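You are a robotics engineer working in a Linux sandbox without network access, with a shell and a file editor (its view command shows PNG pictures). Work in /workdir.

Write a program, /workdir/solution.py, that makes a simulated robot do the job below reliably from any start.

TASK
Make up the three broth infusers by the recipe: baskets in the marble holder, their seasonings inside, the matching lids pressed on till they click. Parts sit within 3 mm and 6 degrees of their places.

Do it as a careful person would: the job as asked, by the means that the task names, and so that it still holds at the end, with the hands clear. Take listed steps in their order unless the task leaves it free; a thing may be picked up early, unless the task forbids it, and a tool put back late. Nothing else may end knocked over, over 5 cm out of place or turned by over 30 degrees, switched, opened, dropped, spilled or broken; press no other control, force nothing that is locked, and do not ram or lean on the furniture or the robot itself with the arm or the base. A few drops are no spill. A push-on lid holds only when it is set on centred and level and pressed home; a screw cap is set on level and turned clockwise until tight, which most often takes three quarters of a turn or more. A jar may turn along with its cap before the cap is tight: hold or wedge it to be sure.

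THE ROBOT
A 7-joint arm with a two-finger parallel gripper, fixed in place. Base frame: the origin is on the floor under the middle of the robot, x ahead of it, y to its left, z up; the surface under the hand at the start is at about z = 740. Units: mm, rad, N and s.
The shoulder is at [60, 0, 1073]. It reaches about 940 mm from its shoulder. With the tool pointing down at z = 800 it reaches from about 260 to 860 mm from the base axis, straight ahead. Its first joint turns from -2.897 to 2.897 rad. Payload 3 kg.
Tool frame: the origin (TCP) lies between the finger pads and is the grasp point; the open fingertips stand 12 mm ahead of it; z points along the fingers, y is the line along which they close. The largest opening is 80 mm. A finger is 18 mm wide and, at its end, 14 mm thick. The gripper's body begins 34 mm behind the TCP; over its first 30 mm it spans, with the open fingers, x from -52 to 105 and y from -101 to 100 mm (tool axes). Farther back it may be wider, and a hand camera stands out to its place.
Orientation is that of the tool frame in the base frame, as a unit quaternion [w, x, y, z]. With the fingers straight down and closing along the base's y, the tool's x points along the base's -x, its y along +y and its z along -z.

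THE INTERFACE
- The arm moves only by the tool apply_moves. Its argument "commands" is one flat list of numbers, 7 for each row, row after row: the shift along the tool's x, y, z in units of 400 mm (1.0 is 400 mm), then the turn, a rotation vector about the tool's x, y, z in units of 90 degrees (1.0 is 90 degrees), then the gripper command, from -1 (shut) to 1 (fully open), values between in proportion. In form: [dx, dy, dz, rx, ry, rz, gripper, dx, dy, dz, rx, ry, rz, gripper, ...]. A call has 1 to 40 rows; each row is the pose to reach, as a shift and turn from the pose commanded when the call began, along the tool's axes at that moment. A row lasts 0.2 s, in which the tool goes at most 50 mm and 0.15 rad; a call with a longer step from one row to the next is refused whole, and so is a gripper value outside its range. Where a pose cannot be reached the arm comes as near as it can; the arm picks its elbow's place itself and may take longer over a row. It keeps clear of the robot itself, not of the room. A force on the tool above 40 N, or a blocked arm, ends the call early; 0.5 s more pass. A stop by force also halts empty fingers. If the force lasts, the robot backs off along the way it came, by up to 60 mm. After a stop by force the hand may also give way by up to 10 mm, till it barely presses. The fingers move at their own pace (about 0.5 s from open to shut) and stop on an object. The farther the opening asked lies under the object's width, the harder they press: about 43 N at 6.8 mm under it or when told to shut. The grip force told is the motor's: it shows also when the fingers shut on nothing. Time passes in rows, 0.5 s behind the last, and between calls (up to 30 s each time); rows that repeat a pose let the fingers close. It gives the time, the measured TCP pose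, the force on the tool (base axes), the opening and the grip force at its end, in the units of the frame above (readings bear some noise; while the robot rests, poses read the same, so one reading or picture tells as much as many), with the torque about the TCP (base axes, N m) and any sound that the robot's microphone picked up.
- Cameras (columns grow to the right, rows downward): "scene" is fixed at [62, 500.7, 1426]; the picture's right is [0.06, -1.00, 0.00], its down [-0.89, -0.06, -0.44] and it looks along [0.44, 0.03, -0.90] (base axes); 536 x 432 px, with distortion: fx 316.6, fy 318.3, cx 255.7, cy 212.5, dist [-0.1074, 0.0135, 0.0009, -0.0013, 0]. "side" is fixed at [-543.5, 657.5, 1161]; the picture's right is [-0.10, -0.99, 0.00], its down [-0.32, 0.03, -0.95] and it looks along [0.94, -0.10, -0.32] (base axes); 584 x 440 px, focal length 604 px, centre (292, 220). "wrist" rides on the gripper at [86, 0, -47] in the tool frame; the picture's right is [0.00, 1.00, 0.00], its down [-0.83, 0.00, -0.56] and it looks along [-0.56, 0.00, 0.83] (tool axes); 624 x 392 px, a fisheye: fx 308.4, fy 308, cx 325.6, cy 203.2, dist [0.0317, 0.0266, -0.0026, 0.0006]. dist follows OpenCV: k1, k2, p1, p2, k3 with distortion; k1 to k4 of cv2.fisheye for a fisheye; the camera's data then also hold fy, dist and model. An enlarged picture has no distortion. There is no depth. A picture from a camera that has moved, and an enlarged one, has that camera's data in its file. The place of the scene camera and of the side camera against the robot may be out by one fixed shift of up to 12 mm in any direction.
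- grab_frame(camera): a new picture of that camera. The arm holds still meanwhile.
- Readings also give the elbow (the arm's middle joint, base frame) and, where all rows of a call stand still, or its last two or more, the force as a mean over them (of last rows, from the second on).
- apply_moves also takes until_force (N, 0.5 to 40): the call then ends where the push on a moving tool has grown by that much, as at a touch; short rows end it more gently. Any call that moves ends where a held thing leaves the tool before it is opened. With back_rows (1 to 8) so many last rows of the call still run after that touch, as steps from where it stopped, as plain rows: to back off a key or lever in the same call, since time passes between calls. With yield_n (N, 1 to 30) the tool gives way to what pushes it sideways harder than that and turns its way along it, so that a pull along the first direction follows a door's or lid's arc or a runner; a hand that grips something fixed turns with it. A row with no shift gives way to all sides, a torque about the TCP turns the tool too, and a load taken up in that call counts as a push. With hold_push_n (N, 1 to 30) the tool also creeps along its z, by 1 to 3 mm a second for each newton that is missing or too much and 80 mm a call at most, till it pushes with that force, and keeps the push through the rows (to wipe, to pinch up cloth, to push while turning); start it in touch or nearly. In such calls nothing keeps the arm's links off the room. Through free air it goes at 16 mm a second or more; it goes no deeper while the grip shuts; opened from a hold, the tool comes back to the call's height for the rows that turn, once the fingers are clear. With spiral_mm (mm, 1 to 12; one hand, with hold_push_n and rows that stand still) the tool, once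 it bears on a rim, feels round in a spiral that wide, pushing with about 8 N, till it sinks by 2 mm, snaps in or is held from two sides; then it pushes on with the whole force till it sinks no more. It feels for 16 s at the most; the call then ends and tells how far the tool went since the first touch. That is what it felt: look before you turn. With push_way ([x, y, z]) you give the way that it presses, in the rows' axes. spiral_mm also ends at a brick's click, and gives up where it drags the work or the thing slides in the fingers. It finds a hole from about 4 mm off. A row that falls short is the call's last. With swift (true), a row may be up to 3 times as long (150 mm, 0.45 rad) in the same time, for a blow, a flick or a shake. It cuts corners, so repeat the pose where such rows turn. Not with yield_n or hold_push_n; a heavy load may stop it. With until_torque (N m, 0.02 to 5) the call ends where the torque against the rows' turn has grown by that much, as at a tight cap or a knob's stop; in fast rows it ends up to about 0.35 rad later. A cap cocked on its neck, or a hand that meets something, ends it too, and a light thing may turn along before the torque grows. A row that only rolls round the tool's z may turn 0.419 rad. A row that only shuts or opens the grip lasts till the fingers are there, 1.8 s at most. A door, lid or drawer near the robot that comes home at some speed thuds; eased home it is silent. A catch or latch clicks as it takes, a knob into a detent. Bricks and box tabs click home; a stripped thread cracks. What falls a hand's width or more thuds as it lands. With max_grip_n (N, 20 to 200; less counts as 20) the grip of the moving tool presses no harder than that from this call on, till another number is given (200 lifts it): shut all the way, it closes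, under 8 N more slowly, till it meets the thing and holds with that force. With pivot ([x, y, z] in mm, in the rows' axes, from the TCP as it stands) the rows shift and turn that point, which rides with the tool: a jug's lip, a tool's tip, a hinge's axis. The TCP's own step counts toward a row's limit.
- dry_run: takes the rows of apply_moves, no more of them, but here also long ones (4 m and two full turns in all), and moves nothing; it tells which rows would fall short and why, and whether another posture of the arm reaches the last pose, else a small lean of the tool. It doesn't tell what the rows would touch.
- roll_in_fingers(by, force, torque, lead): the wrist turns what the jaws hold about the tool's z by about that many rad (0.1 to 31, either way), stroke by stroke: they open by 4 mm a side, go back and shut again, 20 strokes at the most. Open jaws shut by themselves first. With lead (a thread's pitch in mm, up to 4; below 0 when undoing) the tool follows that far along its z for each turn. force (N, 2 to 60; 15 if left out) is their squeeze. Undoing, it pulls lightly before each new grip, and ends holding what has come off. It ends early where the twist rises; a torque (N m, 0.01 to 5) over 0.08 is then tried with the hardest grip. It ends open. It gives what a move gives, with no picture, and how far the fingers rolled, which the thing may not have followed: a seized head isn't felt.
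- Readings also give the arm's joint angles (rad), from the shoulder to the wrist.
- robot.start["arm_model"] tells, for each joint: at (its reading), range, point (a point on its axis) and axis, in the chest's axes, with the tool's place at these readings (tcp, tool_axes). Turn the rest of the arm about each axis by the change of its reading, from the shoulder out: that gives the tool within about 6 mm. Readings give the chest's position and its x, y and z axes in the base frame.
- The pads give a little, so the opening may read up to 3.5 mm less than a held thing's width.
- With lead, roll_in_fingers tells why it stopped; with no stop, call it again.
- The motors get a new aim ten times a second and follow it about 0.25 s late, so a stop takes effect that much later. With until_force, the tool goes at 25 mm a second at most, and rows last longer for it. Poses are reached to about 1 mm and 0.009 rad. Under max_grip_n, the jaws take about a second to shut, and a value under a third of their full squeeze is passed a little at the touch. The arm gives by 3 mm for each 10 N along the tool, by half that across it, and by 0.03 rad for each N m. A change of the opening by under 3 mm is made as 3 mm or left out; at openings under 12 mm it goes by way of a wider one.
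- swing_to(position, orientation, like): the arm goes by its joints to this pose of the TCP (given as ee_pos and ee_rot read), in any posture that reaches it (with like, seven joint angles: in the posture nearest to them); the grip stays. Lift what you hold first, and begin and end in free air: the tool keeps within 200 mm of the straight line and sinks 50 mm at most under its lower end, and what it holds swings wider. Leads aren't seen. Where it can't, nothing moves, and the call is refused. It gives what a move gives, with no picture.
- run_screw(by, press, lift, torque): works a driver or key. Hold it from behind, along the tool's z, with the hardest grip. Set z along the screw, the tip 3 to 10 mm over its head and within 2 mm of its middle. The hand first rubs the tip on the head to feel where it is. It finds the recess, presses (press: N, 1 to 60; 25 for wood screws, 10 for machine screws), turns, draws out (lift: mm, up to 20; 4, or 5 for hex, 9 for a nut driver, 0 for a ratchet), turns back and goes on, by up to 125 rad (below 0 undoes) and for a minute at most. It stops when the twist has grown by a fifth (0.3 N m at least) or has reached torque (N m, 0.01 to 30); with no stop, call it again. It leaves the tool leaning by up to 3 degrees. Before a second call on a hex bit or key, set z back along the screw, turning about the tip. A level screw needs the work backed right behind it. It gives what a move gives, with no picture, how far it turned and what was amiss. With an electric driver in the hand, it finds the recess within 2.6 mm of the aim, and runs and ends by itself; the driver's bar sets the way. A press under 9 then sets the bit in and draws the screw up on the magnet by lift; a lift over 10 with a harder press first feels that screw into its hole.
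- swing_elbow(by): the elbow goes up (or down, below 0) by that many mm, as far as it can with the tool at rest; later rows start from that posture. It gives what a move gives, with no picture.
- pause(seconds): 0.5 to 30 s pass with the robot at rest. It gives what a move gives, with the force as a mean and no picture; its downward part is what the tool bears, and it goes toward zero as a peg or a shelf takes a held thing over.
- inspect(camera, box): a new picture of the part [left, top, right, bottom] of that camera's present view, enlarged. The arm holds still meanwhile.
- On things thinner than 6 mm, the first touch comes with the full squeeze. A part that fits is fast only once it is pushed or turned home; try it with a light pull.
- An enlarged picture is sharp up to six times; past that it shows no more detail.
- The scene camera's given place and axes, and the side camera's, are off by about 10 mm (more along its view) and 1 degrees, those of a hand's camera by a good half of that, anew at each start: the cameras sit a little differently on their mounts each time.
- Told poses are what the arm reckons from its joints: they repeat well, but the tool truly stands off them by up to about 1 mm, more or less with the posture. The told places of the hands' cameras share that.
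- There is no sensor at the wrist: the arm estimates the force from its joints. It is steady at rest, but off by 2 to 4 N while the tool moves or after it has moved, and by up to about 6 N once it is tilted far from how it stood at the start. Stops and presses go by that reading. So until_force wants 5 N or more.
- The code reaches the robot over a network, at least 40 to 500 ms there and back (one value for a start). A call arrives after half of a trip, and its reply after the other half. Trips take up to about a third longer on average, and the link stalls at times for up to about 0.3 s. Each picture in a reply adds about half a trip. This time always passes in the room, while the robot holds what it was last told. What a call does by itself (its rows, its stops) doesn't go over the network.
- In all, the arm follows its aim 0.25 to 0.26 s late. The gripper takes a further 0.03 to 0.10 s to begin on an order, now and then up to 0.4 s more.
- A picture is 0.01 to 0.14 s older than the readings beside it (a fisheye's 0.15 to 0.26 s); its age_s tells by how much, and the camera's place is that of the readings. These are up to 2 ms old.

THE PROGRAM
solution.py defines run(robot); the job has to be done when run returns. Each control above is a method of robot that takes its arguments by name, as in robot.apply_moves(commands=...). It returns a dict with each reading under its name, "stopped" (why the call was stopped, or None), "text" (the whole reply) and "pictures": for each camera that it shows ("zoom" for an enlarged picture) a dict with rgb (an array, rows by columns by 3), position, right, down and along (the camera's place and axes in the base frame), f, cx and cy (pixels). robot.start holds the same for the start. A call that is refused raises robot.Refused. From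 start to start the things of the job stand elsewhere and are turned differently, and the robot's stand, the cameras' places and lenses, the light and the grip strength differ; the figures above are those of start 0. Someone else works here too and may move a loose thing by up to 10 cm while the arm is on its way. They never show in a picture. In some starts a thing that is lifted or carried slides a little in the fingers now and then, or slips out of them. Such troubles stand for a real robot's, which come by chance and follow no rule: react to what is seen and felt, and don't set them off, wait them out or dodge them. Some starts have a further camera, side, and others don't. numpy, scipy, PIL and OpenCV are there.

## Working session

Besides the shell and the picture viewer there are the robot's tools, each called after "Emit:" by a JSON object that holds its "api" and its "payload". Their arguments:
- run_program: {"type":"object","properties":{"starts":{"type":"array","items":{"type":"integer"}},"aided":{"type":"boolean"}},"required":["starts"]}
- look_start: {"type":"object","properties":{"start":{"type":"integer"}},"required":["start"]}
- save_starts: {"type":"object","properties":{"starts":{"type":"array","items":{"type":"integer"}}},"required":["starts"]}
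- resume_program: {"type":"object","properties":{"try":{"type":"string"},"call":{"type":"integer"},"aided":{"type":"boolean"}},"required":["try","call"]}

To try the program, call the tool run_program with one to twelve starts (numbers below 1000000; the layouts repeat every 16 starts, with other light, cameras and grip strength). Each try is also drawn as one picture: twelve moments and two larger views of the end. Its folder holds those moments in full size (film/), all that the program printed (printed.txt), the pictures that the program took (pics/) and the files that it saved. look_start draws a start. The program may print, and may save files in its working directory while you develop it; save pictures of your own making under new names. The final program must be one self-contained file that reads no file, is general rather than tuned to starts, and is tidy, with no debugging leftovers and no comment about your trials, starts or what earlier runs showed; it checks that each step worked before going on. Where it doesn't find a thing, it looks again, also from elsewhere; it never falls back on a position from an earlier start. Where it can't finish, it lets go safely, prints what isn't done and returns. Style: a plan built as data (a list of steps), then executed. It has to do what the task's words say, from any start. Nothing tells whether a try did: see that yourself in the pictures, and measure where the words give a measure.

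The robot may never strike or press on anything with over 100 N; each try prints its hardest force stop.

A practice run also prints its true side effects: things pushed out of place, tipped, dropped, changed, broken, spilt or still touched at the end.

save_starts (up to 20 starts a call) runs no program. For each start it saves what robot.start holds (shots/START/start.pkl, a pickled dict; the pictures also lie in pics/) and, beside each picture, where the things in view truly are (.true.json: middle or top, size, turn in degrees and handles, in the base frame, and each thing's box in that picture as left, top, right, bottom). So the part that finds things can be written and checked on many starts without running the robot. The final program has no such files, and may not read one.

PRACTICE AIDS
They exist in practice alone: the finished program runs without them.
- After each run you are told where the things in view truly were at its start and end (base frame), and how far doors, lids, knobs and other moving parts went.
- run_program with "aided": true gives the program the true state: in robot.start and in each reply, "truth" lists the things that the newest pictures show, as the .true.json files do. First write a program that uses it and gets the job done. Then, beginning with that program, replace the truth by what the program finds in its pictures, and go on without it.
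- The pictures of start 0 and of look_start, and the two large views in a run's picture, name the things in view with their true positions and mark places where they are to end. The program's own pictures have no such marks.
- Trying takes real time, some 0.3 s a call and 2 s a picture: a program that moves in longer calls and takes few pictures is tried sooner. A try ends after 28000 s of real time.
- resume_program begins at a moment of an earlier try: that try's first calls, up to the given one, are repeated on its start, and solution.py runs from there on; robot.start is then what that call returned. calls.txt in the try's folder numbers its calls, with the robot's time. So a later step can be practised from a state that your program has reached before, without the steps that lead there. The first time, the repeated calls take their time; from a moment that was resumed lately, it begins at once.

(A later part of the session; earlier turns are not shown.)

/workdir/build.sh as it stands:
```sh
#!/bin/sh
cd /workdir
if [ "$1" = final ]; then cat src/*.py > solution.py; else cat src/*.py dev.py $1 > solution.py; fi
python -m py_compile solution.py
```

```bash
cd /workdir && cat src/70_space.py src/80_cook.py dev.py
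```

```text
# ---------------------------------------------------------------- what stands where, and ways past it

@dataclass(eq=False)
class Thing:
    """A loose thing: at is the middle of a seasoning, or of the top of a basket's or lid's rim."""
    kind: str
    colour: str
    at: np.ndarray
    heading: float = 0.0

    @property
    def width(self):
        """What the fingers span."""
        return {"basket": 2 * RIMS["basket"][0][0], "lid": KNOB_WIDTH}.get(self.kind) or SEASONINGS[self.kind][1][1]

    @property
    def height(self):
        """How far at lies over the foot."""
        return RIM_HEIGHT.get(self.kind) or SEASONINGS[self.kind][1][2] / 2

    @property
    def period(self):
        """The least turn after which it looks the same; a small one for round things."""
        shape, (length, width, _), _ = SEASONINGS.get(self.kind, ("drum", (0, 0, 0), None))
        return np.pi if length > width else np.pi / 2 if shape == "block" else np.pi / 12

    @property
    def tiers(self):
        """Upright cylinders that cover it: radius, and top over at."""
        if self.kind in SEASONINGS:
            return [(np.hypot(*SEASONINGS[self.kind][1][:2]) / 2 - 1, self.height + 2)]
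        return [(RIMS[self.kind][0][0], 0.0)] + [(KNOB_WIDTH / 2, KNOB_HEIGHT)] * (self.kind == "lid")

    @property
    def foot(self):
        return self.at + circle(16) * self.tiers[0][0] - up(self.height)


@dataclass
class Held:
    """A thing in the fingers: with the tool at grip, it is upright at its place."""
    thing: Thing
    grip: Pose

    def pose_for(self, place, yaw):
        lean = rotation(up(yaw - self.grip.yaw))[:2, :2] @ self.grip.lean
        return Pose.putting(self.grip.local(self.thing.at), place, yaw, lean)

    def askew(self, yaw, heading):
        """How far from the heading the thing lies when the tool has that yaw."""
        turns = 2 * np.pi / self.thing.period
        return abs(wrap((self.thing.heading + yaw - self.grip.yaw - heading) * turns)) / turns


class Room:
    """The kit on the table."""

    def __init__(self, holder):
        self.holder = Slab(holder, HOLDER_U, HOLDER_V)
        self.card = self.board = None
        self.clutter = np.zeros((0, 3))
        self.loose, self.baskets, self.lids = [], {}, {}

    def well(self, colour):
        """Where the top of that basket's rim belongs."""
        return self.holder.frame.world([WELL_U[colour], 0, WELL_FLOOR + RIM_HEIGHT["basket"] - HOLDER_TOP])

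    def rest(self, view, point, height):
        """Where a thing seen at the point stands, given the point's height over its foot; None if the card is there."""
        seen = view.level(point, np.arange(TABLE, TABLE + 260, 3)[:, None])
        under = self.card.frame.local(seen)
        if (self.card.covers(seen) & (under[:, 2] * np.tan(CARD_LEAN) < under[:, 1]) & (seen[:, 2] > point[2] - 8)).any():
            return None
        for slab in (self.holder, self.board):
            place = slab and view.level(point, slab.frame.origin[2] + height)
            if slab and slab.covers(place):
                return place
        return view.level(point, TABLE + height)

    def chart(self, without=None):
        frame, half, cell = self.holder.frame, np.array([700.0, 460.0]), 2.0
        cells = frame.grid(half, cell)
        heights = np.full(cells.shape[:2], TABLE, np.float32)
        for slab in filter(None, (self.board, self.holder)):
            heights[slab.covers(cells)] = slab.frame.origin[2]
        if self.card:
            under = self.card.covers(cells, 3.0)
            heights[under] = TABLE + np.maximum(self.card.frame.local(cells[under])[:, 1], 3) / np.tan(CARD_LEAN)
        chart = Chart(frame, half, cell, heights)
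        np.maximum.at(heights, chart.cells(self.clutter), self.clutter[:, 2])
        for thing in (*self.loose, *self.baskets.values(), *self.lids.values()):
            for radius, top in thing.tiers if thing is not without else ():
                row, column = chart.cells(thing.at)
                window = np.s_[max(row - 20, 0):row + 21, max(column - 20, 0):column + 21]
                np.maximum(heights[window], thing.at[2] + top, out=heights[window],
                           where=apart(cells[window], thing.at) <= radius)
        chart.layers = [cv2.dilate(heights, disc(margin / cell)) + margin for margin in MARGINS]
        return chart


@dataclass
class Chart:
    """The heights of everything on the table, and copies of them swollen by each of the margins."""
    frame: Frame
    half: np.ndarray
    cell: float
    heights: np.ndarray
    layers: list = None

    def cells(self, points):
        u, v = np.moveaxis(np.round((self.frame.local(points)[..., :2] + self.half) / self.cell).astype(int), -1, 0)
        return np.clip(v, 0, self.heights.shape[0] - 1), np.clip(u, 0, self.heights.shape[1] - 1)

    def clearance(self, poses, points):
        """The largest of the margins that the tool frame points keep in all the poses."""
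        places = np.vstack([pose.world(points) for pose in poses])
        cells = self.cells(places)
        return max([0.0] + [margin for margin, layer in zip(MARGINS, self.layers) if (places[:, 2] >= layer[cells]).all()])

    def cramp(self, pose, opening):
        """A cost for how tight a pose is for the arm and the hand; infinite where it can't be taken."""
        if not pose.reachable():
            return np.inf
        body = self.clearance([pose], BODY_POINTS)
        if body < MARGINS[1] or not self.clearance([pose], np.vstack(finger_points(opening))):
            return np.inf
        return 12 / body + max(0.0, pose.posture()[0] - 690) / 25

    def route(self, start, goal, opening, load, shunned):
        """The corners of a short, low way. load are points of a held thing; it isn't carried over the shunned places."""
        low, high = sorted((start.at[2], goal.at[2]))
        detours = [None] + [end.at + way * reach for end in (start, goal) for way in circle(10) for reach in (75, 150)]
        ways = [[goal]]
        for z, detour in itertools.product((low, high, high + 30, high + 80, high + 160), detours):
            first, last = start.raised_to(z), goal.raised_to(max(z, goal.at[2]))
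            if detour is None:
                ways.append([first, last, goal])
                continue
            between = first.towards(last, apart(detour, start.at) / (apart(detour, start.at) + apart(detour, goal.at)))
            between.at = np.array([*detour[:2], z])
            ways += [[first, between, last, goal], [first, between, between.raised_to(last.at[2]), last, goal]]
        ways.sort(key=lambda way: sum(np.linalg.norm(b.at - a.at) for a, b in zip([start, *way], way)))
        hand = np.vstack([BODY_POINTS, *finger_points(opening, 10.0), load])
        margin = min(MARGINS[2], self.clearance([start], hand), self.clearance([goal], hand))
        for way in ways:
            poses = [pose for a, b in zip([start, *way], way) for pose in a.line_to(b, 10.0, 0.08)]
            if (all(apart(pose.at, place) > 50 for pose in poses for place in shunned)
                    and self.clearance(poses, hand) >= max(margin, MARGINS[0])
                    and all(pose.reachable() for pose in poses[3:])):
                return way
        return None


def grips(thing):
    """The tool poses from which the pads can close on a thing, each with a cost for its lean."""
    twists = 0.15 * np.arange(-3, 4) if thing.period > 2 else 0.15 * np.arange(-5, 6) if thing.period > 1 else (0, 0.13)
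    floor = thing.at[2] - (0.0 if thing.kind == "lid" else thing.height)
    for tilt, twist in itertools.product(0.1 * np.arange(-7, 4), twists):
        lowest = floor + 2.2 + PAD_HALF * (np.cos(tilt) + abs(np.sin(tilt)))
        middle = np.array([*thing.at[:2], max(lowest, thing.at[2] - RIMS["basket"][0][1] / 2)])
        for yaw in yaws(thing.at, thing.period, thing.heading + twist):
            yield Pose.putting(up(PAD_MIDDLE), middle, yaw, tilt * unit(yaw)), 2.5 * abs(tilt) + 3 * abs(twist) * (thing.period > 1)


def cheapest(choices, what):
    """The first of the (choice, cost) pair with the least cost."""
    choice, cost = min(choices, key=lambda pair: pair[1], default=(None, np.inf))
    if cost == np.inf:
        raise Trouble(f"no room to {what}")
    return choice


# ---------------------------------------------------------------- looking and handling

class Cook:
    """Looks round the table and carries out the steps."""

    def __init__(self, robot):
        self.robot, self.arm = robot, Arm(robot)
        self.mount, self.white, self.room = np.zeros(6), None, None
        self.wanted = [(step.kind, step.colour if step.kind in RIMS else "") for step in PLAN]
        self.held, self.taken, self.last_seen, self.contents = None, None, None, {}

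    # ------------------------------------------------------------ looking

    def look(self):
        view = View(self.robot.grab_frame(camera="wrist")["pictures"]["wrist"], self.mount)
        if self.mount.any():
            for points in finger_points(self.arm.opening, 10.0):
                view.hide(self.arm.pose.world(points))
        return view

    def look_from(self, pose):
        self.arm.go(pose, settle=3)
        return self.look()

    def look_down(self, target, height):
        """A picture from as nearly straight over the target as the arm can get."""
        chart, inward = self.room.chart(), np.r_[-unit(azimuth(target)), 0]
        poses = [(Pose.putting(CAMERA_AT, target + up(height) + pull * inward, yaw, tilt * unit(yaw)), pull / 20 + cost)
                 for pull in (0, 30, 60, 100, 150) for tilt, cost in ((-0.55, 0.0), (-0.35, 60 / height * 0.3))
                 for yaw in yaws(target, np.pi / 6, self.arm.aim.yaw)]
        self.travel(cheapest(((pose, cost + chart.cramp(pose, OPEN) + 0.3 * pose.turn_to(self.arm.aim))
                              for pose, cost in poses), "look"), OPEN, chart)
        return self.look()

    def find_holder(self):
        start = azimuth(self.arm.aim.at)
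        for turn in (0.0, -0.6, -1.2, 0.6):
            heading = start + turn
            holder = spot_holder(self.look_from(Pose(np.r_[SHOULDER[:2] + 430 * unit(heading), 1080], heading)))
            if holder:
                return holder
        raise Trouble("the holder is not to be seen")

    def calibrate(self, holder):
        """Pictures the holder from all round, which fixes both its place and the camera's. Returns the pictures."""
        views, frames = [], []
        for target, turn, tilt, distance in HOLDER_VIEWS:
            yaw = holder.angle + np.pi / 2 + turn
            pose = Pose.putting(CAMERA_AT + distance * CAMERA_AXES[:, 2], holder.world(target), yaw, tilt * unit(yaw))
            view = self.look_from(pose) if pose.reachable() else None
            rough = view and spot_holder(view)
            if rough:
                views.append(view)
                frames.append(fit_holder(view, rough, (8, 4))[0])
        if len(views) < 4:
            raise Trouble("the holder is not to be seen well enough")
        for _ in range(3):
            mount, holder = calibrate(views, frames)
            frames = [fit_holder(view, holder, (4, 3))[0] for view in views]
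        self.mount, self.room = mount, Room(holder)
        marble = holder.world([[[u, v, 0] for u in (-132, -46, 46, 132) for v in range(-28, 40, 4)]])
        self.white = np.nanmedian(np.vstack([view.colours(marble) for view in views]), (0, 1))
        return views

    def survey(self):
        """Finds the holder, the card, the board and the loose things."""
        views = self.calibrate(self.find_holder())
        room = self.room
        room.card = find_card(views, room.holder.frame)
        if not room.card:
            raise Trouble("the recipe card is not to be seen")
        for lookout in self.lookouts():
            view = self.look_down(lookout, 340)
            board = None if room.board else find_board(view, self.white)
            room.board = room.board or board
            self.notice(view, lookout, 260)
            if board:
                self.note_clutter(view)
            if room.board and len(room.loose) >= len(self.wanted):
                return
        if not room.board:
            raise Trouble("the board is not to be seen")

    def lookouts(self):
        return [self.room.holder.frame.world([u, v, TABLE - HOLDER_TOP]) for u, v in LOOKOUTS]

    def note_clutter(self, view):
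        room = self.room
        sheet = on_card(*np.meshgrid(np.linspace(-CARD_WIDTH - 5, 5, 20), np.linspace(-5, CARD_LENGTH, 20)))
        view.hide(room.card.frame.world(sheet.reshape(-1, 3)))
        for slab in (room.holder, room.board):
            view.hide(slab.frame.world(box_points((slab.u, slab.v, (TABLE - slab.frame.origin[2], 0)), 20)))
        for thing in room.loose:
            view.hide(np.vstack([thing.foot, thing.foot + up(thing.height + 10)]))
        room.clutter = find_clutter(view, self.white, room.board.frame.origin, 330)

    def sightings(self, view, middle, reach):
        """The things still wanted that a picture shows round the middle, each with its misfit."""
        for kind, colour in {pair for pair in self.wanted if pair[0] in RIMS}:
            for guess in spot_rims(view, kind, colour, np.array([*middle[:2], TABLE + RIM_HEIGHT[kind]]), reach):
                guess = self.room.rest(view, guess, RIM_HEIGHT[kind])
                top, _, share = (None, None, 0) if guess is None else fit_rim(view, kind, colour, guess, 5.0)
                if share > 0.7 and abs(top[2] - guess[2]) < 12:
                    yield Thing(kind, colour, view.level(top, guess[2])), 1 - share
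        for kind, guess in spot_seasonings(view, self.white, np.array([*middle[:2], BOARD_TOP + 8]), reach):
            guess = self.room.rest(view, guess, SEASONINGS[kind][1][2] / 2)
            if (kind, "") not in self.wanted or guess is None:
                continue
            if all(apart(view.level(guess, basket.at[2]), basket.at) > 28 for basket in self.room.baskets.values()):
                found = fit_seasoning(view, self.white, kind, guess)
                if found:
                    yield Thing(kind, "", *found[:2]), found[2] + 1.0 * (not self.room.board.covers(found[0]))

    def notice(self, view, middle, reach):
        """Brings the list of loose things up to date with a picture. Returns those seen in it."""
        seen = []
        for thing, _ in sorted(self.sightings(view, middle, reach), key=lambda pair: pair[1]):
            alike = [other for other in seen if (other.kind, other.colour) == (thing.kind, thing.colour)]
            if len(alike) < self.wanted.count((thing.kind, thing.colour)) and all(apart(thing.at, other.at) > 12 for other in seen):
                seen.append(thing)
        kept = list(seen)
        for thing in self.room.loose:
            alike = [other for other in kept if (other.kind, other.colour) == (thing.kind, thing.colour)]
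            in_view = apart(thing.at, middle) < reach - 10 and not np.isnan(view.colours(thing.foot[None] + up(thing.height))).any()
            if (not in_view and len(alike) < self.wanted.count((thing.kind, thing.colour))
                    and all(apart(thing.at, other.at) > 12 for other in seen)):
                kept.append(thing)
        self.room.loose = kept
        return seen

    def locate(self, kind, colour):
        """The known things of that kind; if there are none, looks for them, first where one was lost."""
        places = self.lookouts()
        if self.last_seen is not None:
            lost = np.array([*self.last_seen[:2], TABLE])
            places = [lost, *sorted(places, key=lambda place: apart(place, lost))]
        for place in [None, *places]:
            if place is not None:
                self.notice(self.look_down(place, 300), place, 240)
            known = [thing for thing in self.room.loose if (thing.kind, thing.colour) == (kind, colour)]
            if known:
                return known
        raise Trouble(f"the {kind} is not to be seen")

    # ------------------------------------------------------------ moving and gripping

    def travel(self, goal, jaws, chart, shunned=()):
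        arm = self.arm
        load = self.held.grip.local(self.held.thing.foot) if self.held else np.zeros((0, 3))
        way = chart.route(arm.aim, goal, max(jaws, arm.opening), load, shunned)
        if not way:
            raise Trouble("no clear way")
        arm.go(*way, jaws=jaws, step=25.0 if self.held else 45.0, settle=3)

    def approach(self, kind, colour):
        """Hovers over a thing till a picture from there confirms its place. Returns it with the pose to grip it."""
        arm, room, seen = self.arm, self.room, []
        for _ in range(6):
            thing = min(self.locate(kind, colour),
                        key=lambda thing: (thing not in seen, apart(thing.at, room.holder.frame.origin)))
            self.last_seen, jaws, chart = thing.at, thing.width + 17, room.chart(without=thing)
            grip = cheapest(((pose, cost + chart.cramp(pose, jaws) + 0.25 * pose.turn_to(arm.aim))
                             for pose, cost in grips(thing)), f"grip the {kind}")
            hover = grip.shifted(up(HOVER))
            if thing in seen and np.linalg.norm(hover.at - arm.aim.at) < 15 and hover.turn_to(arm.aim) < 0.4:
                return Held(thing, grip)
            self.travel(hover, jaws, room.chart())
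            seen = self.notice(self.look(), thing.at, 90)
        raise Trouble(f"the {kind} can't be made out from close by")

    def fetch(self, kind, colour):
        arm, held = self.arm, self.approach(kind, colour)
        self.room.loose.remove(held.thing)
        arm.go(held.grip.shifted(up(HOVER)), held.grip.shifted(up(25)), step=20.0)
        arm.go(held.grip, step=5.0, settle=2, until_force=8.0)
        arm.go(held.grip, jaws=0.0, max_grip_n=20.0 if kind in SEASONINGS else 40.0)
        self.held = self.taken = held
        self.check_grip()
        arm.go(held.grip.shifted(up(HOVER)), step=12.0)

    def check_grip(self):
        if not self.held.thing.width - 8 < self.arm.opening < self.held.thing.width + 9:
            raise Trouble(f"the {self.held.thing.kind} is not in the fingers")

    def carry(self, place, hover, heading=None):
        """Takes the held thing to that height over the place. Returns the tool's yaw for setting it down."""
        arm, held, chart = self.arm, self.held, self.room.chart()
        choices = []
        for yaw in yaws(place, np.pi / 12, held.grip.yaw):
            pose = held.pose_for(place, yaw)
            askew = 0.0 if heading is None else held.askew(yaw, heading)
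            choices.append((yaw, chart.cramp(pose, held.thing.width + 14) + 0.25 * pose.turn_to(arm.aim) + askew))
        yaw = cheapest(choices, f"set the {held.thing.kind} down")
        shunned = [basket.at for colour, basket in self.room.baskets.items()
                   if colour not in self.room.lids and apart(basket.at, place) > 30]
        self.travel(held.pose_for(place + up(hover), yaw), 0.0, chart, shunned)
        self.check_grip()
        return yaw

    def measure_held(self):
        """Sees how the basket or lid now sits in the fingers."""
        thing, pose = self.held.thing, self.arm.pose
        expected = pose.world(self.held.grip.local(thing.at))
        top, slant, share = fit_rim(self.look(), thing.kind, thing.colour, expected, 6.0, loose=True)
        print("   held", (top - expected).round(1), np.degrees(slant).round(1), round(share, 2))
        if share < 0.45:
            raise Trouble(f"the {thing.kind} is not to be seen in the fingers")
        upright = rotation(-slant) if np.linalg.norm(slant) > 0.05 else np.eye(3)
        self.held = Held(Thing(thing.kind, thing.colour, pose.at + upright @ (top - pose.at)),
                         Pose.of(pose.at, upright @ pose.axes, pose.yaw))

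    def release(self):
        arm = self.arm
        arm.move(arm.aim, jaws=max(arm.opening, self.held.thing.width if self.held else 0) + 12, settle=1)
        self.held = None
        arm.go(arm.aim.shifted(up(HOVER)), step=15.0)

    def recover(self):
        """Puts back what is still held, and lifts the hand clear."""
        arm = self.arm
        if self.held and arm.opening > 6:
            try:
                arm.go(arm.aim.shifted(up(20)), step=10.0)
                place, yaw = self.taken.thing.at, self.taken.grip.yaw
                self.travel(self.held.pose_for(place + up(HOVER), yaw), 0.0, self.room.chart())
            except Trouble as trouble:
                print(f"The {self.held.thing.kind} goes down where it is: {trouble}.")
            foot = arm.aim.world(self.held.grip.local(self.held.thing.foot))[:, 2].min()
            if arm.opening > 6:
                arm.move(arm.aim.shifted(up(TABLE - 2 - foot)), step=5.0, until_force=6.0)
        self.last_seen = arm.aim.at
        self.release()

    # ------------------------------------------------------------ the steps and their checks

    def seat(self, step):
        arm, well = self.arm, self.room.well(step.colour)
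        self.fetch(step.kind, step.colour)
        depth = HOLDER_TOP - WELL_FLOOR
        yaw = self.carry(well, depth + 16)
        self.measure_held()
        seated = self.held.pose_for(well, yaw)
        arm.go(seated.shifted(up(depth + 5)), step=6.0, settle=2)
        arm.move(seated.shifted(up(-4)), step=4.0, until_force=10.0)
        print("   seat dz", (arm.pose.at - seated.at).round(1))
        if arm.pose.at[2] > seated.at[2] + 5:
            raise Trouble("the basket does not go into its well")
        self.release()

    def look_into(self, colour):
        """Looks down into a seated basket. Returns the area of each seasoning's shade in it; None if it is not there."""
        well = self.room.well(colour)
        view = self.look_down(well, 150)
        top, _, share = fit_rim(view, "basket", colour, well, 4.0)
        print("   basket", self.room.holder.frame.local(top).round(1), round(share, 2))
        if share < 0.7 or apart(top, well) > 3 or abs(top[2] - well[2]) > 7:
            return None
        self.room.baskets[colour] = Thing("basket", colour, view.level(top, well[2]))
        middle = np.array([*top[:2], WELL_FLOOR + 14])
        places, colours = view.plan(middle, 28, 0.5)
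        names = classify(cv2.GaussianBlur(colours, (0, 0), 1.0), self.white)
        inside = apart(places, middle) < 27.5
        return {kind: cv2.morphologyEx((inside & (names == kind)).astype(np.uint8), cv2.MORPH_OPEN, disc(3)).sum() / 4
                for kind in SEASONINGS}

    def seated(self, step):
        self.contents[step.colour] = self.look_into(step.colour)
        return self.contents[step.colour] is not None

    def add(self, step):
        arm, holder = self.arm, self.room.holder.frame
        self.fetch(step.kind, "")
        corner = Frame(self.room.baskets[step.colour].at, holder.angle).world([*np.multiply(step.corner, 7.0), 0])
        place = corner + up(self.held.thing.height + 0.3)
        yaw = self.carry(place, 18, holder.angle + np.pi / 2)
        arm.go(self.held.pose_for(place, yaw), step=5.0, settle=2, until_force=8.0)
        self.release()

    def added(self, step):
        before, now = self.contents[step.colour], self.look_into(step.colour)
        print("   inside", {k: v for k, v in (now or {}).items() if v})
        if now is None or now[step.kind] < before[step.kind] + 50:
            return False
        self.contents[step.colour] = now
        return True

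    def press(self, step):
        arm = self.arm
        home = self.room.baskets[step.colour].at + up(RIMS["lid"][0][1])
        self.fetch(step.kind, step.colour)
        yaw = self.carry(home, 25)
        self.measure_held()
        closed = self.held.pose_for(home, yaw)
        arm.go(closed.shifted(up(12)), step=6.0, settle=2)
        arm.move(closed.shifted(up(-3)), step=2.0, until_force=8.0)
        print("   lid dz", (arm.pose.at - closed.at).round(1))
        arm.move(closed.shifted(up(-12)), step=2.0, until_force=25.0)
        print("   lid dz", (arm.pose.at - closed.at).round(1))
        self.release()

    def pressed(self, step):
        basket = self.room.baskets[step.colour]
        home = basket.at + up(RIMS["lid"][0][1])
        view = self.look_down(home, 150)
        top, _, share = fit_rim(view, "lid", step.colour, home, 4.0)
        print("   lid", (top - home).round(1), round(share, 2))
        if share < 0.7 or apart(top, home) > 3 or not spot_rims(view, "lid", step.colour, home, 10):
            return False
        self.room.lids[step.colour] = Thing("lid", step.colour, home)
        return True

    def carry_out(self, step):
        """Tries a step till its check is passed. Returns whether it was."""
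        do, check = {"seat": (self.seat, self.seated), "add": (self.add, self.added),
                     "press": (self.press, self.pressed)}[step.action]
        for _ in range(ATTEMPTS):
            self.taken = None
            try:
                do(step)
            except Trouble as trouble:
                print(f"Could not {step}: {trouble}.")
                self.recover()
            if self.taken and check(step):
                self.wanted.pop(0)
                return True
        return False


def run(robot):
    cook, steps = Cook(robot), list(PLAN)
    try:
        cook.survey()
        while steps and cook.carry_out(steps[0]):
            steps.pop(0)
    except (Trouble, robot.Refused) as trouble:
        print(f"Stopped: {trouble}.")
        if cook.held:
            cook.recover()
    for step in steps:
        print(f"Not done: {step}.")

# ---------------------------------------------------------------- DEV ONLY
import pickle, time as _t, traceback
_send, _look, _run, _carry_out = Arm.send, Cook.look, run, Cook.carry_out
_log = open("log.txt", "w"); _n = [0]; _shots = []; _step = [""]
import builtins
def print(*a):
    builtins.print(*a, file=_log, flush=True)
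    if not str(a[0]).startswith(" "): builtins.print(*a)
def _dsend(self, rows, **o):
    ok = _send(self, rows, **o); r = self.reply; _n[0] += 1
    extra = [l for l in r["text"].split("\n") if any(w in l.lower() for w in ("sound", "click", "reach", "stop", "heard", "short", "thud"))]
    print(" ", _n[0], f"t{r['time']:.0f}", len(rows), o, f"j{self.jaws:.0f}", np.round(r["ee_pos"], 1), "err", np.round(r["ee_pos"] - rows[-1].at, 1), f"y{self.aim.yaw - azimuth(self.aim.at):.2f} l{np.linalg.norm(self.aim.lean):.2f} o{r['opening']:.1f} g{r['grasp_force']:.0f}", np.round(r["wrist_force"]), np.round(r["joint angles"], 1), *extra)
    return ok
def _dlook(self):
    v = _look(self); _n[0] += 1
    _shots.append(dict(n=_n[0], step=_step[0], pic=v.picture, mount=self.mount, white=self.white, pose=(self.arm.pose.at, self.arm.pose.yaw, self.arm.pose.lean), opening=self.arm.opening))
    print(" ", _n[0], "look", len(_shots) - 1)
    return v
def _dcarry(self, step):
    _step[0] = str(step); print("  ==", step, f"cpu {_t.process_time():.0f}")
    _state[0] = self
    return _carry_out(self, step)
_state = [None]
Arm.send, Cook.look, Cook.carry_out = _dsend, _dlook, _dcarry
def run(robot):
    try: _run(robot)
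    finally:
        c = _state[0]; d = {}
        if c:
            f = lambda s: s and (s.frame.origin, s.frame.angle, s.u, s.v)
            d = dict(holder=f(c.room.holder), card=f(c.room.card), board=f(c.room.board), clutter=c.room.clutter)
        for e in _shots: e["pic"] = {**e["pic"], "rgb": cv2.imencode(".png", e["pic"]["rgb"])[1]}
        pickle.dump(dict(shots=_shots, **d), open("log.pkl", "wb"))
```

```bash
cd /workdir && cat src/30_view.py src/40_fit.py src/45_holder.py src/50_parts.py src/55_room.py src/60_seasonings.py; cat dv.py; ./build.sh
```

```text
# ---------------------------------------------------------------- pictures

class View:
    """A picture of the hand camera. mount corrects the told camera pose (mm, then 1/300 rad)."""

    def __init__(self, picture, mount):
        self.picture = picture
        self.rgb = picture["rgb"].astype(np.float32)
        self.lens = np.array([[picture["f"], 0, picture["cx"]], [0, picture["fy"], picture["cy"]], [0, 0, 1]])
        left, _, right = np.linalg.svd(np.stack([picture["right"], picture["down"], picture["along"]], 1))
        self.told_axes, self.told_at = left @ right, np.array(picture["position"], float)
        self.correct(mount)

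    def correct(self, mount):
        self.axes = self.told_axes @ rotation(mount[3:] / 300)
        self.at = self.told_at + self.told_axes @ mount[:3]

    def project(self, points):
        seen = (points - self.at) @ self.axes
        off = np.hypot(seen[..., 0], seen[..., 1]) + 1e-9
        angle = np.minimum(np.arctan2(off, seen[..., 2]), 1.5)
        scale = angle * np.polyval([*self.picture["dist"][::-1], 1], angle ** 2) / off
        return seen[..., :2] * scale[..., None] * self.lens.diagonal()[:2] + self.lens[:2, 2]

    def rays(self, pixels):
        flat = cv2.fisheye.undistortPoints(np.array(pixels, float)[:, None], self.lens, np.array(self.picture["dist"]))
        rays = np.c_[flat[:, 0], np.ones(len(flat))] @ self.axes.T
        return rays / np.linalg.norm(rays, axis=1, keepdims=True)

    def level(self, point, z):
        """Where the line of sight through the point has the height z."""
        return self.at + (point - self.at) * (z - self.at[2]) / (point[..., 2:] - self.at[2])

    def hide(self, points):
        """Blanks out the part of the picture that the points span."""
        hull = cv2.convexHull(np.round(self.project(points)).astype(np.int32))
        mask = cv2.fillConvexPoly(np.zeros(self.rgb.shape[:2], np.uint8), hull, 1)
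        self.rgb[cv2.dilate(mask, disc(3)) > 0] = np.nan

    def sample(self, pixels):
        """Colours at a 2-d array of pixels; NaN where there is no picture."""
        pixels = np.clip(pixels, -1e4, 1e4).astype(np.float32)
        return cv2.remap(self.rgb, pixels[..., 0], pixels[..., 1], cv2.INTER_LINEAR, borderValue=(np.nan,) * 3)

    def colours(self, places):
        return self.sample(self.project(places))

    def plan(self, middle, reach, cell):
        """The picture laid out on a level square round the middle: the cells' places and colours."""
        places = Frame(middle).grid((reach, reach), cell)
        return places, self.colours(places)


def tint(rgb, colour):
    """About 1 on plastic of that colour, in light or shade, and 0 or less elsewhere."""
    r, g, b = np.moveaxis(rgb, -1, 0)
    if colour == "red":
        lead = 2.2 * (r - g - np.abs(g - b))
    elif colour == "yellow":
        lead = 3.2 * (np.minimum(0.85 * r, 1.15 * g) - b)
    else:
        lead = 4.0 * (g - 1.15 * np.maximum(r, 0.8 * b))
    return lead / (r + g + b + 20)


def shades(colours, white):
    logs = np.log((colours + 4) / (white + 4))
    return np.stack([logs[..., 0] - logs[..., 1], logs[..., 2] - logs[..., 1], logs.mean(-1)], -1)


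def classify(colours, white):
    """For each cell the name of the seasoning or ground with the nearest shade; "" for none."""
    known = {**{kind: shade for kind, (_, _, shade) in SEASONINGS.items()}, **GROUNDS}
    seen = shades(colours, white)
    spreads = [[*[0.05 + 0.2 * np.hypot(*shade[:2])] * 2, 0.45] for shade in known.values()]
    misses = np.stack([(((seen - shade) / spread) ** 2).sum(-1) for shade, spread in zip(known.values(), spreads)])
    return np.where(misses.min(0) < 9, np.array(list(known))[np.nan_to_num(misses).argmin(0)], "")


def disc(radius):
    size = 2 * int(round(radius)) + 1
    return cv2.getStructuringElement(cv2.MORPH_ELLIPSE, (size, size))


def blobs(mask, least, most):
    """Masks of the connected patches whose number of cells lies between the two limits."""
    count, labels, stats, _ = cv2.connectedComponentsWithStats(mask.astype(np.uint8))
    return [labels == k for k in range(1, count) if least <= stats[k, cv2.CC_STAT_AREA] <= most]


# ---------------------------------------------------------------- fitting outlines

@dataclass
class Outline:
    """Points on the edge of a coloured patch, with the directions out of the patch and along its edge."""
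    points: np.ndarray
    outward: np.ndarray
    along: np.ndarray
    colour: str


def trace(view, outline, reach):
    """Where the outline lies in the picture: edge pixels, their normals and which of them were seen."""
    pixels = view.project(outline.points)
    normals = (view.project(outline.points + 0.1 * outline.along) - pixels)[:, ::-1] * [1, -1]
    side = np.sign(((view.project(outline.points + 0.1 * outline.outward) - pixels) * normals).sum(1))
    normals *= (side / (np.linalg.norm(normals, axis=1) + 1e-9))[:, None]
    steps = np.arange(-reach - 2, reach + 2.01, 0.5)
    profile = tint(view.sample(pixels[:, None] + normals[:, None] * steps[:, None]), outline.colour)
    fall = np.nan_to_num(-gaussian_filter1d(np.clip(profile, 0, 1.2), 2.0, axis=1, order=1, mode="nearest"))
    peak = np.clip(fall.argmax(1), 1, len(steps) - 2)
    before, at, after = (fall[np.arange(len(peak)), peak + k] for k in (-1, 0, 1))
    offset = steps[peak] + 0.25 * np.clip((before - after) / (before - 2 * at + after - 1e-9), -2, 2)
    return pixels + normals * offset[:, None], normals, at > 0.04


def fit(model, guess, reaches, prior=None):
    """Fits model(values) -> [(view, outline)] to the pictures, searching ever nearer (in pixels).
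    Returns the values and the share of outline points that lie on an edge."""
    values = np.array(guess, float)
    for reach in reaches:
        traces = [trace(view, outline, reach) for view, outline in model(values)]

        def misses(trial):
            return np.concatenate([((view.project(outline.points) - pixels) * normals).sum(1)[seen]
                                   for (view, outline), (pixels, normals, seen) in zip(model(trial), traces)])

        if sum(seen.sum() for _, _, seen in traces) < 12:
            return values, 0.0
        cost = misses if prior is None else lambda trial: np.r_[misses(trial), prior(trial)]
        step = least_squares(lambda change: cost(values + change), np.zeros(len(values)),
                             loss="cauchy", f_scale=max(1.0, reach / 4), max_nfev=25)
        values = values + step.x
    return values, (np.abs(misses(values)) < 2.0).sum() / sum(len(seen) for _, _, seen in traces)


# ---------------------------------------------------------------- the holder

def spot_holder(view):
    """The holder's rough frame: from a yellow patch, the way along which the labels' plain ends line up."""
    places, colours = view.plan(np.array([*view.at[:2], HOLDER_TOP]), 750, 3.0)
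    ends = np.array([[[u + 92 + side * along, v, 0] for along in (28, 33, 38) for v in (-2, 5, 12)]
                     for u in WELL_U.values() for side in (-1, 1)])
    best, most = None, 0.45
    for blob in blobs(tint(colours, "yellow") > 0.4, 1800 / 9, 4200 / 9):
        tries = [(Frame(places[blob].mean(0), angle), scale)
                 for angle in np.radians(np.arange(0, 360)) for scale in (0.95, 0.975, 1.0, 1.025, 1.05)]
        seen = view.colours(np.array([frame.world(ends * scale).reshape(-1, 3) for frame, scale in tries]))
        seen = seen.reshape(len(tries), 3, 2, -1, 3)
        shares = np.stack([np.clip(tint(seen[:, k], colour), 0, 0.8).mean(-1) for k, colour in enumerate(WELL_U)], 1)
        scores = np.nan_to_num(shares.min((1, 2)) + shares.mean((1, 2))) / 2
        if scores.max() > most:
            frame, scale = tries[scores.argmax()]
            best, most = Frame(frame.world([92 * scale, -LABEL_V, 0]), wrap(frame.angle)), scores.max()
    return best


def label_outlines(holder):
    outward = np.repeat([[1.0, 0, 0], [-1, 0, 0], [0, 1, 0], [0, -1, 0]], 14, axis=0)
    along = np.cross(up(1), outward)
    edge = (outward + np.tile(np.linspace(-0.9, 0.9, 14), 4)[:, None] * along) * LABEL_HALF
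    turn = rotation(up(holder.angle)).T
    return [Outline(holder.world(edge + [u, LABEL_V, 0.3]), outward @ turn, along @ turn, colour)
            for colour, u in WELL_U.items()]


def fit_holder(view, rough, reaches, play=0.01):
    """The holder's frame in one picture; play is how far its height may be off."""
    def model(values):
        return [(view, outline) for outline in label_outlines(Frame(values[:3], values[3] / 100))]

    guess = [*rough.origin, rough.angle * 100]
    values, share = fit(model, guess, reaches, lambda trial: (trial[2] - guess[2]) / play / 10)
    return Frame(values[:3], values[3] / 100), share


def calibrate(views, frames):
    """The camera's mount and the holder's frame that explain all pictures of the holder at once."""
    edges = [np.vstack([outline.points for outline in label_outlines(frame)])[::7] for frame in frames]
    seen = [view.project(edge) for view, edge in zip(views, edges)]

    def misses(values):
        edge = np.vstack([outline.points for outline in label_outlines(Frame(values[:3], values[3] / 100))])[::7]
        for view in views:
            view.correct(values[4:])
        return np.concatenate([(view.project(edge) - pixels).ravel() for view, pixels in zip(views, seen)])

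    def cost(values):
        return np.r_[misses(values), 8 * (values[2] - HOLDER_TOP), values[4:] / 3]

    values = least_squares(cost, [*frames[0].origin, frames[0].angle * 100, *np.zeros(6)]).x
    return values[4:], Frame(values[:3], values[3] / 100), np.sqrt(np.mean(misses(values) ** 2))


# ---------------------------------------------------------------- baskets and lids

def rim_outlines(view, kind, colour, top, axes):
    """The silhouette of a basket's band or a lid's disc, given the middle of its top and its axes."""
    outward = circle(60) @ axes.T
    outlines = []
    for radius, depth, side in RIMS[kind]:
        edge = top + radius * outward
        facing = side * ((view.at - edge) * outward).sum(1) > 0
        outlines.append(Outline(edge - depth * np.outer(facing, axes[:, 2]), side * outward,
                                np.cross(axes[:, 2], outward), colour))
    return outlines


def fit_rim(view, kind, colour, top, play, loose=False):
    """The middle of the rim's top, its slant (a rotation vector) and the share of its outline that is seen.
    play is how far the guess may be off; a loose part may also be slanted."""
    def model(values):
        axes = rotation([*values[3:] / 30, 0])
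        return [(view, outline) for outline in rim_outlines(view, kind, colour, values[:3], axes)]

    pixel = np.linalg.norm(top - view.at) / view.lens[0, 0]
    reaches = [max(3.0, reach / pixel) for reach in (play, play / 2, 1.5, 1.0)]
    stiffness = np.array([0.1, 0.1, 0.1] if loose else [1.0, 100.0, 100.0])
    values, share = fit(model, [*top, 0, 0], reaches, lambda trial: (trial[2:] - [top[2], 0, 0]) * stiffness)
    return values[:3], np.r_[values[3:] / 30, 0], share


def spot_rims(view, kind, colour, middle, reach):
    """Likely places of a rim of that kind and colour, at the height of the middle, the best first."""
    places, colours = view.plan(middle - up(RIMS[kind][0][1] / 2), reach + 42, 1.5)
    coloured = np.clip(np.nan_to_num(tint(colours, colour)), 0, 0.8).astype(np.float32)
    radius = np.hypot(*np.mgrid[-42:42.1:1.5, -42:42.1:1.5])
    zones = {"basket": ((25, 30, 1), (0, 16, -1), (36, 42, -0.5)), "lid": ((0, 16, 0.5), (16, 28, 0.5), (33, 40, -1))}
    kernel = sum(weight * zone / zone.sum() for low, high, weight in zones[kind]
                 for zone in [(low <= radius) & (radius <= high)])
    score = cv2.filter2D(coloured, -1, kernel, borderType=cv2.BORDER_CONSTANT)
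    peaks = (score == cv2.dilate(score, np.ones((21, 21)))) & (score > {"basket": 0.15, "lid": 0.45}[kind])
    return [np.r_[place[:2], middle[2]] for place in places[peaks][np.argsort(-score[peaks])[:4]]]


# ---------------------------------------------------------------- card, board and clutter

def stereo(first, second):
    """The places of the marks that two pictures have in common."""
    sift = cv2.SIFT_create(contrastThreshold=0.015)
    (marks, looks), (others, other_looks) = (
        sift.detectAndCompute(cv2.cvtColor(view.picture["rgb"], cv2.COLOR_RGB2GRAY), None) for view in (first, second))
    pairs = [best for best, next_best in cv2.BFMatcher().knnMatch(looks, other_looks, k=2)
             if best.distance < 0.8 * next_best.distance]
    rays = first.rays([marks[pair.queryIdx].pt for pair in pairs])
    other_rays = second.rays([others[pair.trainIdx].pt for pair in pairs])
    across, base = np.cross(rays, other_rays), second.at - first.at
    size = np.linalg.norm(across, axis=1) + 1e-9
    depth = (np.cross(base, other_rays) * across).sum(1) / size ** 2
    return (first.at + depth[:, None] * rays)[(np.abs(across @ base) / size < 1.5) & (depth > 0)]


def on_card(u, rise):
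    """Card frame places from the distance to the right and up the slope."""
    return np.stack([u, rise * np.sin(CARD_LEAN), rise * np.cos(CARD_LEAN)], -1)


def find_card(views, holder):
    """The ground under the recipe card, in the frame of its lower right corner; or None."""
    marks = holder.local(np.vstack([stereo(*pair) for pair in itertools.combinations(views, 2)]))
    u, v, z = (marks + up(HOLDER_TOP - TABLE)).T
    raised = (z > 40) & (z < 270) & (v > 40) & (v < 400) & (np.abs(u) < 450)
    if raised.sum() < 15:
        return None
    u, foot = u[raised], (v - z * np.tan(CARD_LEAN))[raised]
    line = least_squares(lambda ab: ab[0] + ab[1] * u - foot, [np.median(foot), 0.0], loss="cauchy", f_scale=3.0)
    if (np.abs(line.fun) < 4).sum() < 15:
        return None
    frame = Frame(holder.world([0, line.x[0], TABLE - HOLDER_TOP]), holder.angle + np.arctan(line.x[1]))
    along = np.arange(-600.0, 500.0)
    places = frame.world(on_card(*np.meshgrid(along, np.arange(20.0, 160.0, 2))))
    light = np.concatenate([view.colours(places).min(-1) for view in views])
    paper = np.nanquantile(np.vstack([light, 0 * along]), 0.7, axis=0)
    window = np.r_[-np.ones(20), np.ones(20), np.zeros(int(CARD_WIDTH) - 40), np.ones(20), -np.ones(20)]
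    right = along[np.correlate(paper, window).argmax() + len(window) - 20]
    return Slab(Frame(frame.world([right, 0, 0]), frame.angle), (-CARD_WIDTH, 0), (0, CARD_LENGTH * np.sin(CARD_LEAN)))


def find_board(view, white):
    """The top of the dark board, if all of it is in the picture; or None."""
    places, colours = view.plan(np.array([*view.at[:2], BOARD_TOP]), 400, 2.0)
    dark = (classify(cv2.GaussianBlur(colours, (0, 0), 0.8), white) == "board").astype(np.uint8)
    dark = cv2.morphologyEx(dark, cv2.MORPH_OPEN, disc(1))
    solid = cv2.morphologyEx(cv2.morphologyEx(dark, cv2.MORPH_CLOSE, disc(8)), cv2.MORPH_OPEN, disc(20))
    for blob in blobs(solid, 38000 / 4, 65000 / 4):
        middle, (width, length), degrees = cv2.minAreaRect(places[blob][:, :2].astype(np.float32))
        if blob.sum() * 4 > 0.8 * width * length:
            frame = Frame(np.array([*middle, BOARD_TOP]), np.radians(degrees))
            return Slab(frame, (-width / 2, width / 2), (-length / 2, length / 2))
    return None


def find_clutter(view, white, middle, reach):
    """Places where something may be that hides the table. What is known has to be hidden in the picture."""
    places, colours = view.plan(np.array([*middle[:2], TABLE]), reach, 2.0)
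    colours = cv2.GaussianBlur(colours, (0, 0), 0.7)
    covered = ~np.isin(classify(colours, white), ("table", "shadow")) & ~np.isnan(colours[..., 0])
    ground = places[cv2.morphologyEx(covered.astype(np.uint8), cv2.MORPH_OPEN, disc(4)) > 0]
    return np.vstack([view.level(ground, TABLE + height) for height in np.linspace(0, CLUTTER_HEIGHT, 12)])


# ---------------------------------------------------------------- seasonings

def surface(kind):
    """Points on a seasoning, about its middle."""
    shape, size, _ = SEASONINGS[kind]
    points = np.array([[*(np.cos(rise) * way[:2]), np.sin(rise)]
                       for rise in np.linspace(-1.5, 1.5, 12) for way in circle(24) @ rotation(up(0.01))])
    for axes in ROUND_ABOUT[shape]:
        points[:, axes] /= np.linalg.norm(points[:, axes], axis=1, keepdims=True)
    return points * size / 2


def spot_seasonings(view, white, middle, reach):
    """(kind, place at the height of the middle) of all patches with a seasoning's shade and size."""
    places, colours = view.plan(middle, reach + 20, 1.0)
    names = classify(cv2.GaussianBlur(colours, (0, 0), 0.8), white)
    radius = np.hypot(*np.mgrid[-20:21, -20:21])
    core, ring = radius <= 7.5, (radius >= 15) & (radius <= 20)
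    found = []
    for kind in SEASONINGS:
        score = cv2.filter2D((names == kind).astype(np.float32), -1, core / core.sum() - 1.5 * ring / ring.sum())
        found += [(kind, places[blob].mean(0)) for blob in blobs(score > 0.55, 3, 400)]
    return found


def silhouette(colours, white, kind):
    """The cells (of 0.5 mm) that the seasoning in the middle covers, or None."""
    names = classify(cv2.GaussianBlur(colours, (0, 0), 1.0), white)
    around, counts = np.unique(np.r_[names[0], names[-1], names[:, 0], names[:, -1]], return_counts=True)
    mask = ~np.isin(names, [*GROUNDS, *PALE, *around[counts > 60]]) | np.isin(names, PALE if kind in PALE else kind)
    if kind not in PALE:
        mask = cv2.morphologyEx(mask.astype(np.uint8), cv2.MORPH_CLOSE, disc(4))
    mask = cv2.morphologyEx(mask.astype(np.uint8), cv2.MORPH_OPEN, disc(14 if kind in PALE else 6))
    blob = max(blobs(mask, 600, 3200), key=lambda blob: blob[38:59, 38:59].sum(), default=None)
    if blob is None or np.isnan(colours[cv2.dilate(blob.astype(np.uint8), disc(2)) > 0]).any():
        return None
    return blob


def lettering(colours, white, blob):
    """The depth of the darkest stroke in a patch: it tells a label from a pale seasoning."""
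    light = cv2.GaussianBlur(np.nan_to_num(shades(colours, white)[..., 2]), (0, 0), 1.0)
    return cv2.morphologyEx(light, cv2.MORPH_BLACKHAT, disc(12))[cv2.erode(blob.astype(np.uint8), disc(5)) > 0].max()


def fit_seasoning(view, white, kind, guess):
    """The middle and the heading that explain a seasoning's silhouette near the guess, and the misfit; or None."""
    places, colours = view.plan(guess, 24, 0.5)
    blob = silhouette(colours, white, kind)
    if blob is None:
        return None
    ways, sight = circle(24)[:, :2], guess - view.at
    extents = ((places[blob] - guess)[:, :2] @ ways.T).max(0)
    basis, points, fits = np.c_[ways, np.ones(len(ways))], surface(kind), []
    for heading in np.radians(np.arange(0, 180, 3)):
        turned = points @ rotation(up(heading)).T
        shadow = turned[:, :2] - np.outer(turned[:, 2], sight[:2] / sight[2])
        values, squares = np.linalg.lstsq(basis, extents - (shadow @ ways.T).max(0), rcond=None)[:2]
        fits.append((np.sqrt(squares[0] / len(ways)), heading, *values))
    misfit, heading, dx, dy, growth = min(fits)
    misfit += abs(growth) / 2 + (12 * lettering(colours, white, blob) if kind in PALE else 0)
    return (guess + [dx, dy, 0], heading, misfit) if misfit < 3.0 else None


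import glob,json,pickle
for f in sorted(glob.glob('/workdir/src/*.py')): exec(compile(open(f).read(),f,'exec'))
from mz import mont
np.set_printoptions(precision=2,suppress=True,linewidth=170)
def loadpic(f):
    p=json.load(open(f[:-4]+'.json')); p={k:(np.array(v) if isinstance(v,list) else v) for k,v in p.items()}; p['rgb']=cv2.imread(f)[...,::-1].copy(); return p
def u8(c,g=1.0): return np.clip(np.nan_to_num(c)*g,0,255).astype('u1')[...,::-1].copy()
def truth(s): return json.load(open(f'/workdir/shots/{s%16}/pics/000_scene.true.json'))['things']
```

Emit:
{"api": "run_program", "payload": {"starts": [0]}}

```text
start 0: the program crashed; ended at 29 s after 16 calls; force stops 0; side effects: none; picture: runs/007_start0/film.png
truly, at the start (base frame, mm): yellow infuser basket middle [595.0, 444.0, 767.0], turned -42.0 degrees; bouillon cube middle [227.0, 835.0, 759.0], turned -78.0 degrees; ginger chunk middle [205.0, 753.0, 760.0], turned -65.0 degrees; lime chunk middle [184.0, 671.0, 761.0], turned -52.0 degrees; spring onion chunk middle [72.0, 744.0, 760.0], turned -39.0 degrees; red infuser basket middle [674.0, 530.0, 767.0], turned -40.0 degrees; bouillon cube middle [257.0, 784.0, 759.0], turned -76.0 degrees; small peeled clove middle [123.0, 774.0, 760.0], turned -63.0 degrees; lemongrass chunk middle [132.0, 641.0, 759.0], turned -50.0 degrees; red cherry pepper middle [236.0, 701.0, 760.0], turned -37.0 degrees; green infuser basket middle [412.0, 410.0, 767.0], turned -74.0 degrees; bouillon cube middle [288.0, 732.0, 759.0], turned -74.0 degrees; carrot chunk middle [154.0, 723.0, 759.0], turned -61.0 degrees; mushroom cap middle [102.0, 692.0, 760.0], turned -48.0 degrees; small shallot middle [175.0, 805.0, 760.0], turned -85.0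 degrees; yellow infuser lid middle [761.0, 466.0, 755.0], turned -21.0 degrees
truly, at the end (base frame, mm): yellow infuser basket middle [595.0, 444.0, 767.0], turned -42.0 degrees; bouillon cube middle [227.0, 835.0, 759.0], turned -78.0 degrees; ginger chunk middle [205.0, 753.0, 760.0], turned -65.0 degrees; lime chunk middle [184.0, 671.0, 761.0], turned -52.0 degrees; spring onion chunk middle [72.0, 744.0, 760.0], turned -39.0 degrees; red infuser basket middle [674.0, 530.0, 767.0], turned -40.0 degrees; bouillon cube middle [257.0, 784.0, 759.0], turned -76.0 degrees; small peeled clove middle [123.0, 774.0, 760.0], turned -63.0 degrees; lemongrass chunk middle [132.0, 641.0, 759.0], turned -50.0 degrees; red cherry pepper middle [236.0, 701.0, 760.0], turned -37.0 degrees; green infuser basket middle [412.0, 410.0, 767.0], turned -74.0 degrees; bouillon cube middle [288.0, 732.0, 759.0], turned -74.0 degrees; carrot chunk middle [154.0, 723.0, 759.0], turned -61.0 degrees; mushroom cap middle [102.0, 692.0, 760.0], turned -48.0 degrees; small shallot middle [175.0, 805.0, 760.0], turned -85.0 degrees; yellow infuser lid middle [761.0, 466.0, 755.0], turned -21.0 degrees
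Traceback (most recent call last):
  File "solution.py", line 1202, in run
    try: _run(robot)
         ~~~~^^^^^^^
  File "solution.py", line 1167, in run
    cook.survey()
    ~~~~~~~~~~~^^
  File "solution.py", line 902, in survey
    views = self.calibrate(self.find_holder())
  File "solution.py", line 893, in calibrate
    mount, holder = calibrate(views, frames)
    ^^^^^^^^^^^^^
ValueError: too many values to unpack (expected 2)
```

```bash
cd /workdir && sed -i 's/    return values\[4:\], Frame(values\[:3\], values\[3\] \/ 100), np.sqrt(np.mean(misses(values) \*\* 2))/    return values[4:], Frame(values[:3], values[3] \/ 100)/' src/45_holder.py && tail -5 src/45_holder.py && ./build.sh && cat runs/007_start0/log.txt
```

```text
    values = least_squares(cost, [*frames[0].origin, frames[0].angle * 100, *np.zeros(6)]).x
    return values[4:], Frame(values[:3], values[3] / 100)


  1 t2 9 {} j80 [ 347.9  319.3 1080.1] err [ 0.  -0.1  0.1] y0.00 l0.00 o80.1 g0 [ 2. -0. -1.] [ 0.9 -0.4 -0.1  2.4 -0.   1.1  0. ]
  2 look 0
  3 t7 13 {} j80 [334.7 600.6 970.1] err [-0.1 -0.3 -0.6] y-1.66 l0.00 o80.1 g0 [ 0. -2. -0.] [ 1.1  0.4  0.   1.7 -0.   1.   1.7]
  4 look 1
  5 t12 13 {} j80 [ 385.6  482.9 1009.8] err [-0.4 -0.2 -0. ] y-0.19 l0.10 o80.1 g0 [ 1. -1.  1.] [ 0.8  0.1  0.1  2.1 -0.   0.8  0.2]
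  6 look 2
  7 t15 6 {} j80 [ 293.8  575.1 1010. ] err [-0.3  0.1  0.2] y-0.40 l0.10 o80.1 g0 [ 0. -1.  1.] [ 1.   0.2  0.2  2.  -0.1  0.9  0.5]
  8 look 3
  9 t18 6 {} j80 [382.9 535.6 919.1] err [ 0.3 -0.6 -0.1] y-0.24 l0.30 o80.1 g0 [ 0. -3.  1.] [ 0.9  0.6  0.2  1.6 -0.   1.3  0.3]
  10 look 4
  11 t22 15 {} j80 [447.5 488.7 970.6] err [ 0.2  0.3 -0.1] y1.19 l0.00 o80.1 g0 [ 1. -1. -0.] [ 0.6  0.3  0.3  1.9 -0.1  0.9 -1.1]
  12 look 5
  13 t26 12 {} j80 [434.6 544.2 967.2] err [0.2 0.2 0.2] y2.02 l0.30 o80.1 g0 [ 1. -0.  1.] [ 0.7  0.4  0.4  1.8 -0.6  0.9 -1.6]
  14 look 6
  15 t29 12 {} j80 [411.8 568.5 967.1] err [0.1 0.  0.2] y2.77 l0.45 o80.1 g0 [ 0.  0. -2.] [ 0.6  0.4  0.5  2.  -0.7  0.5 -2.2]
  16 look 7
```

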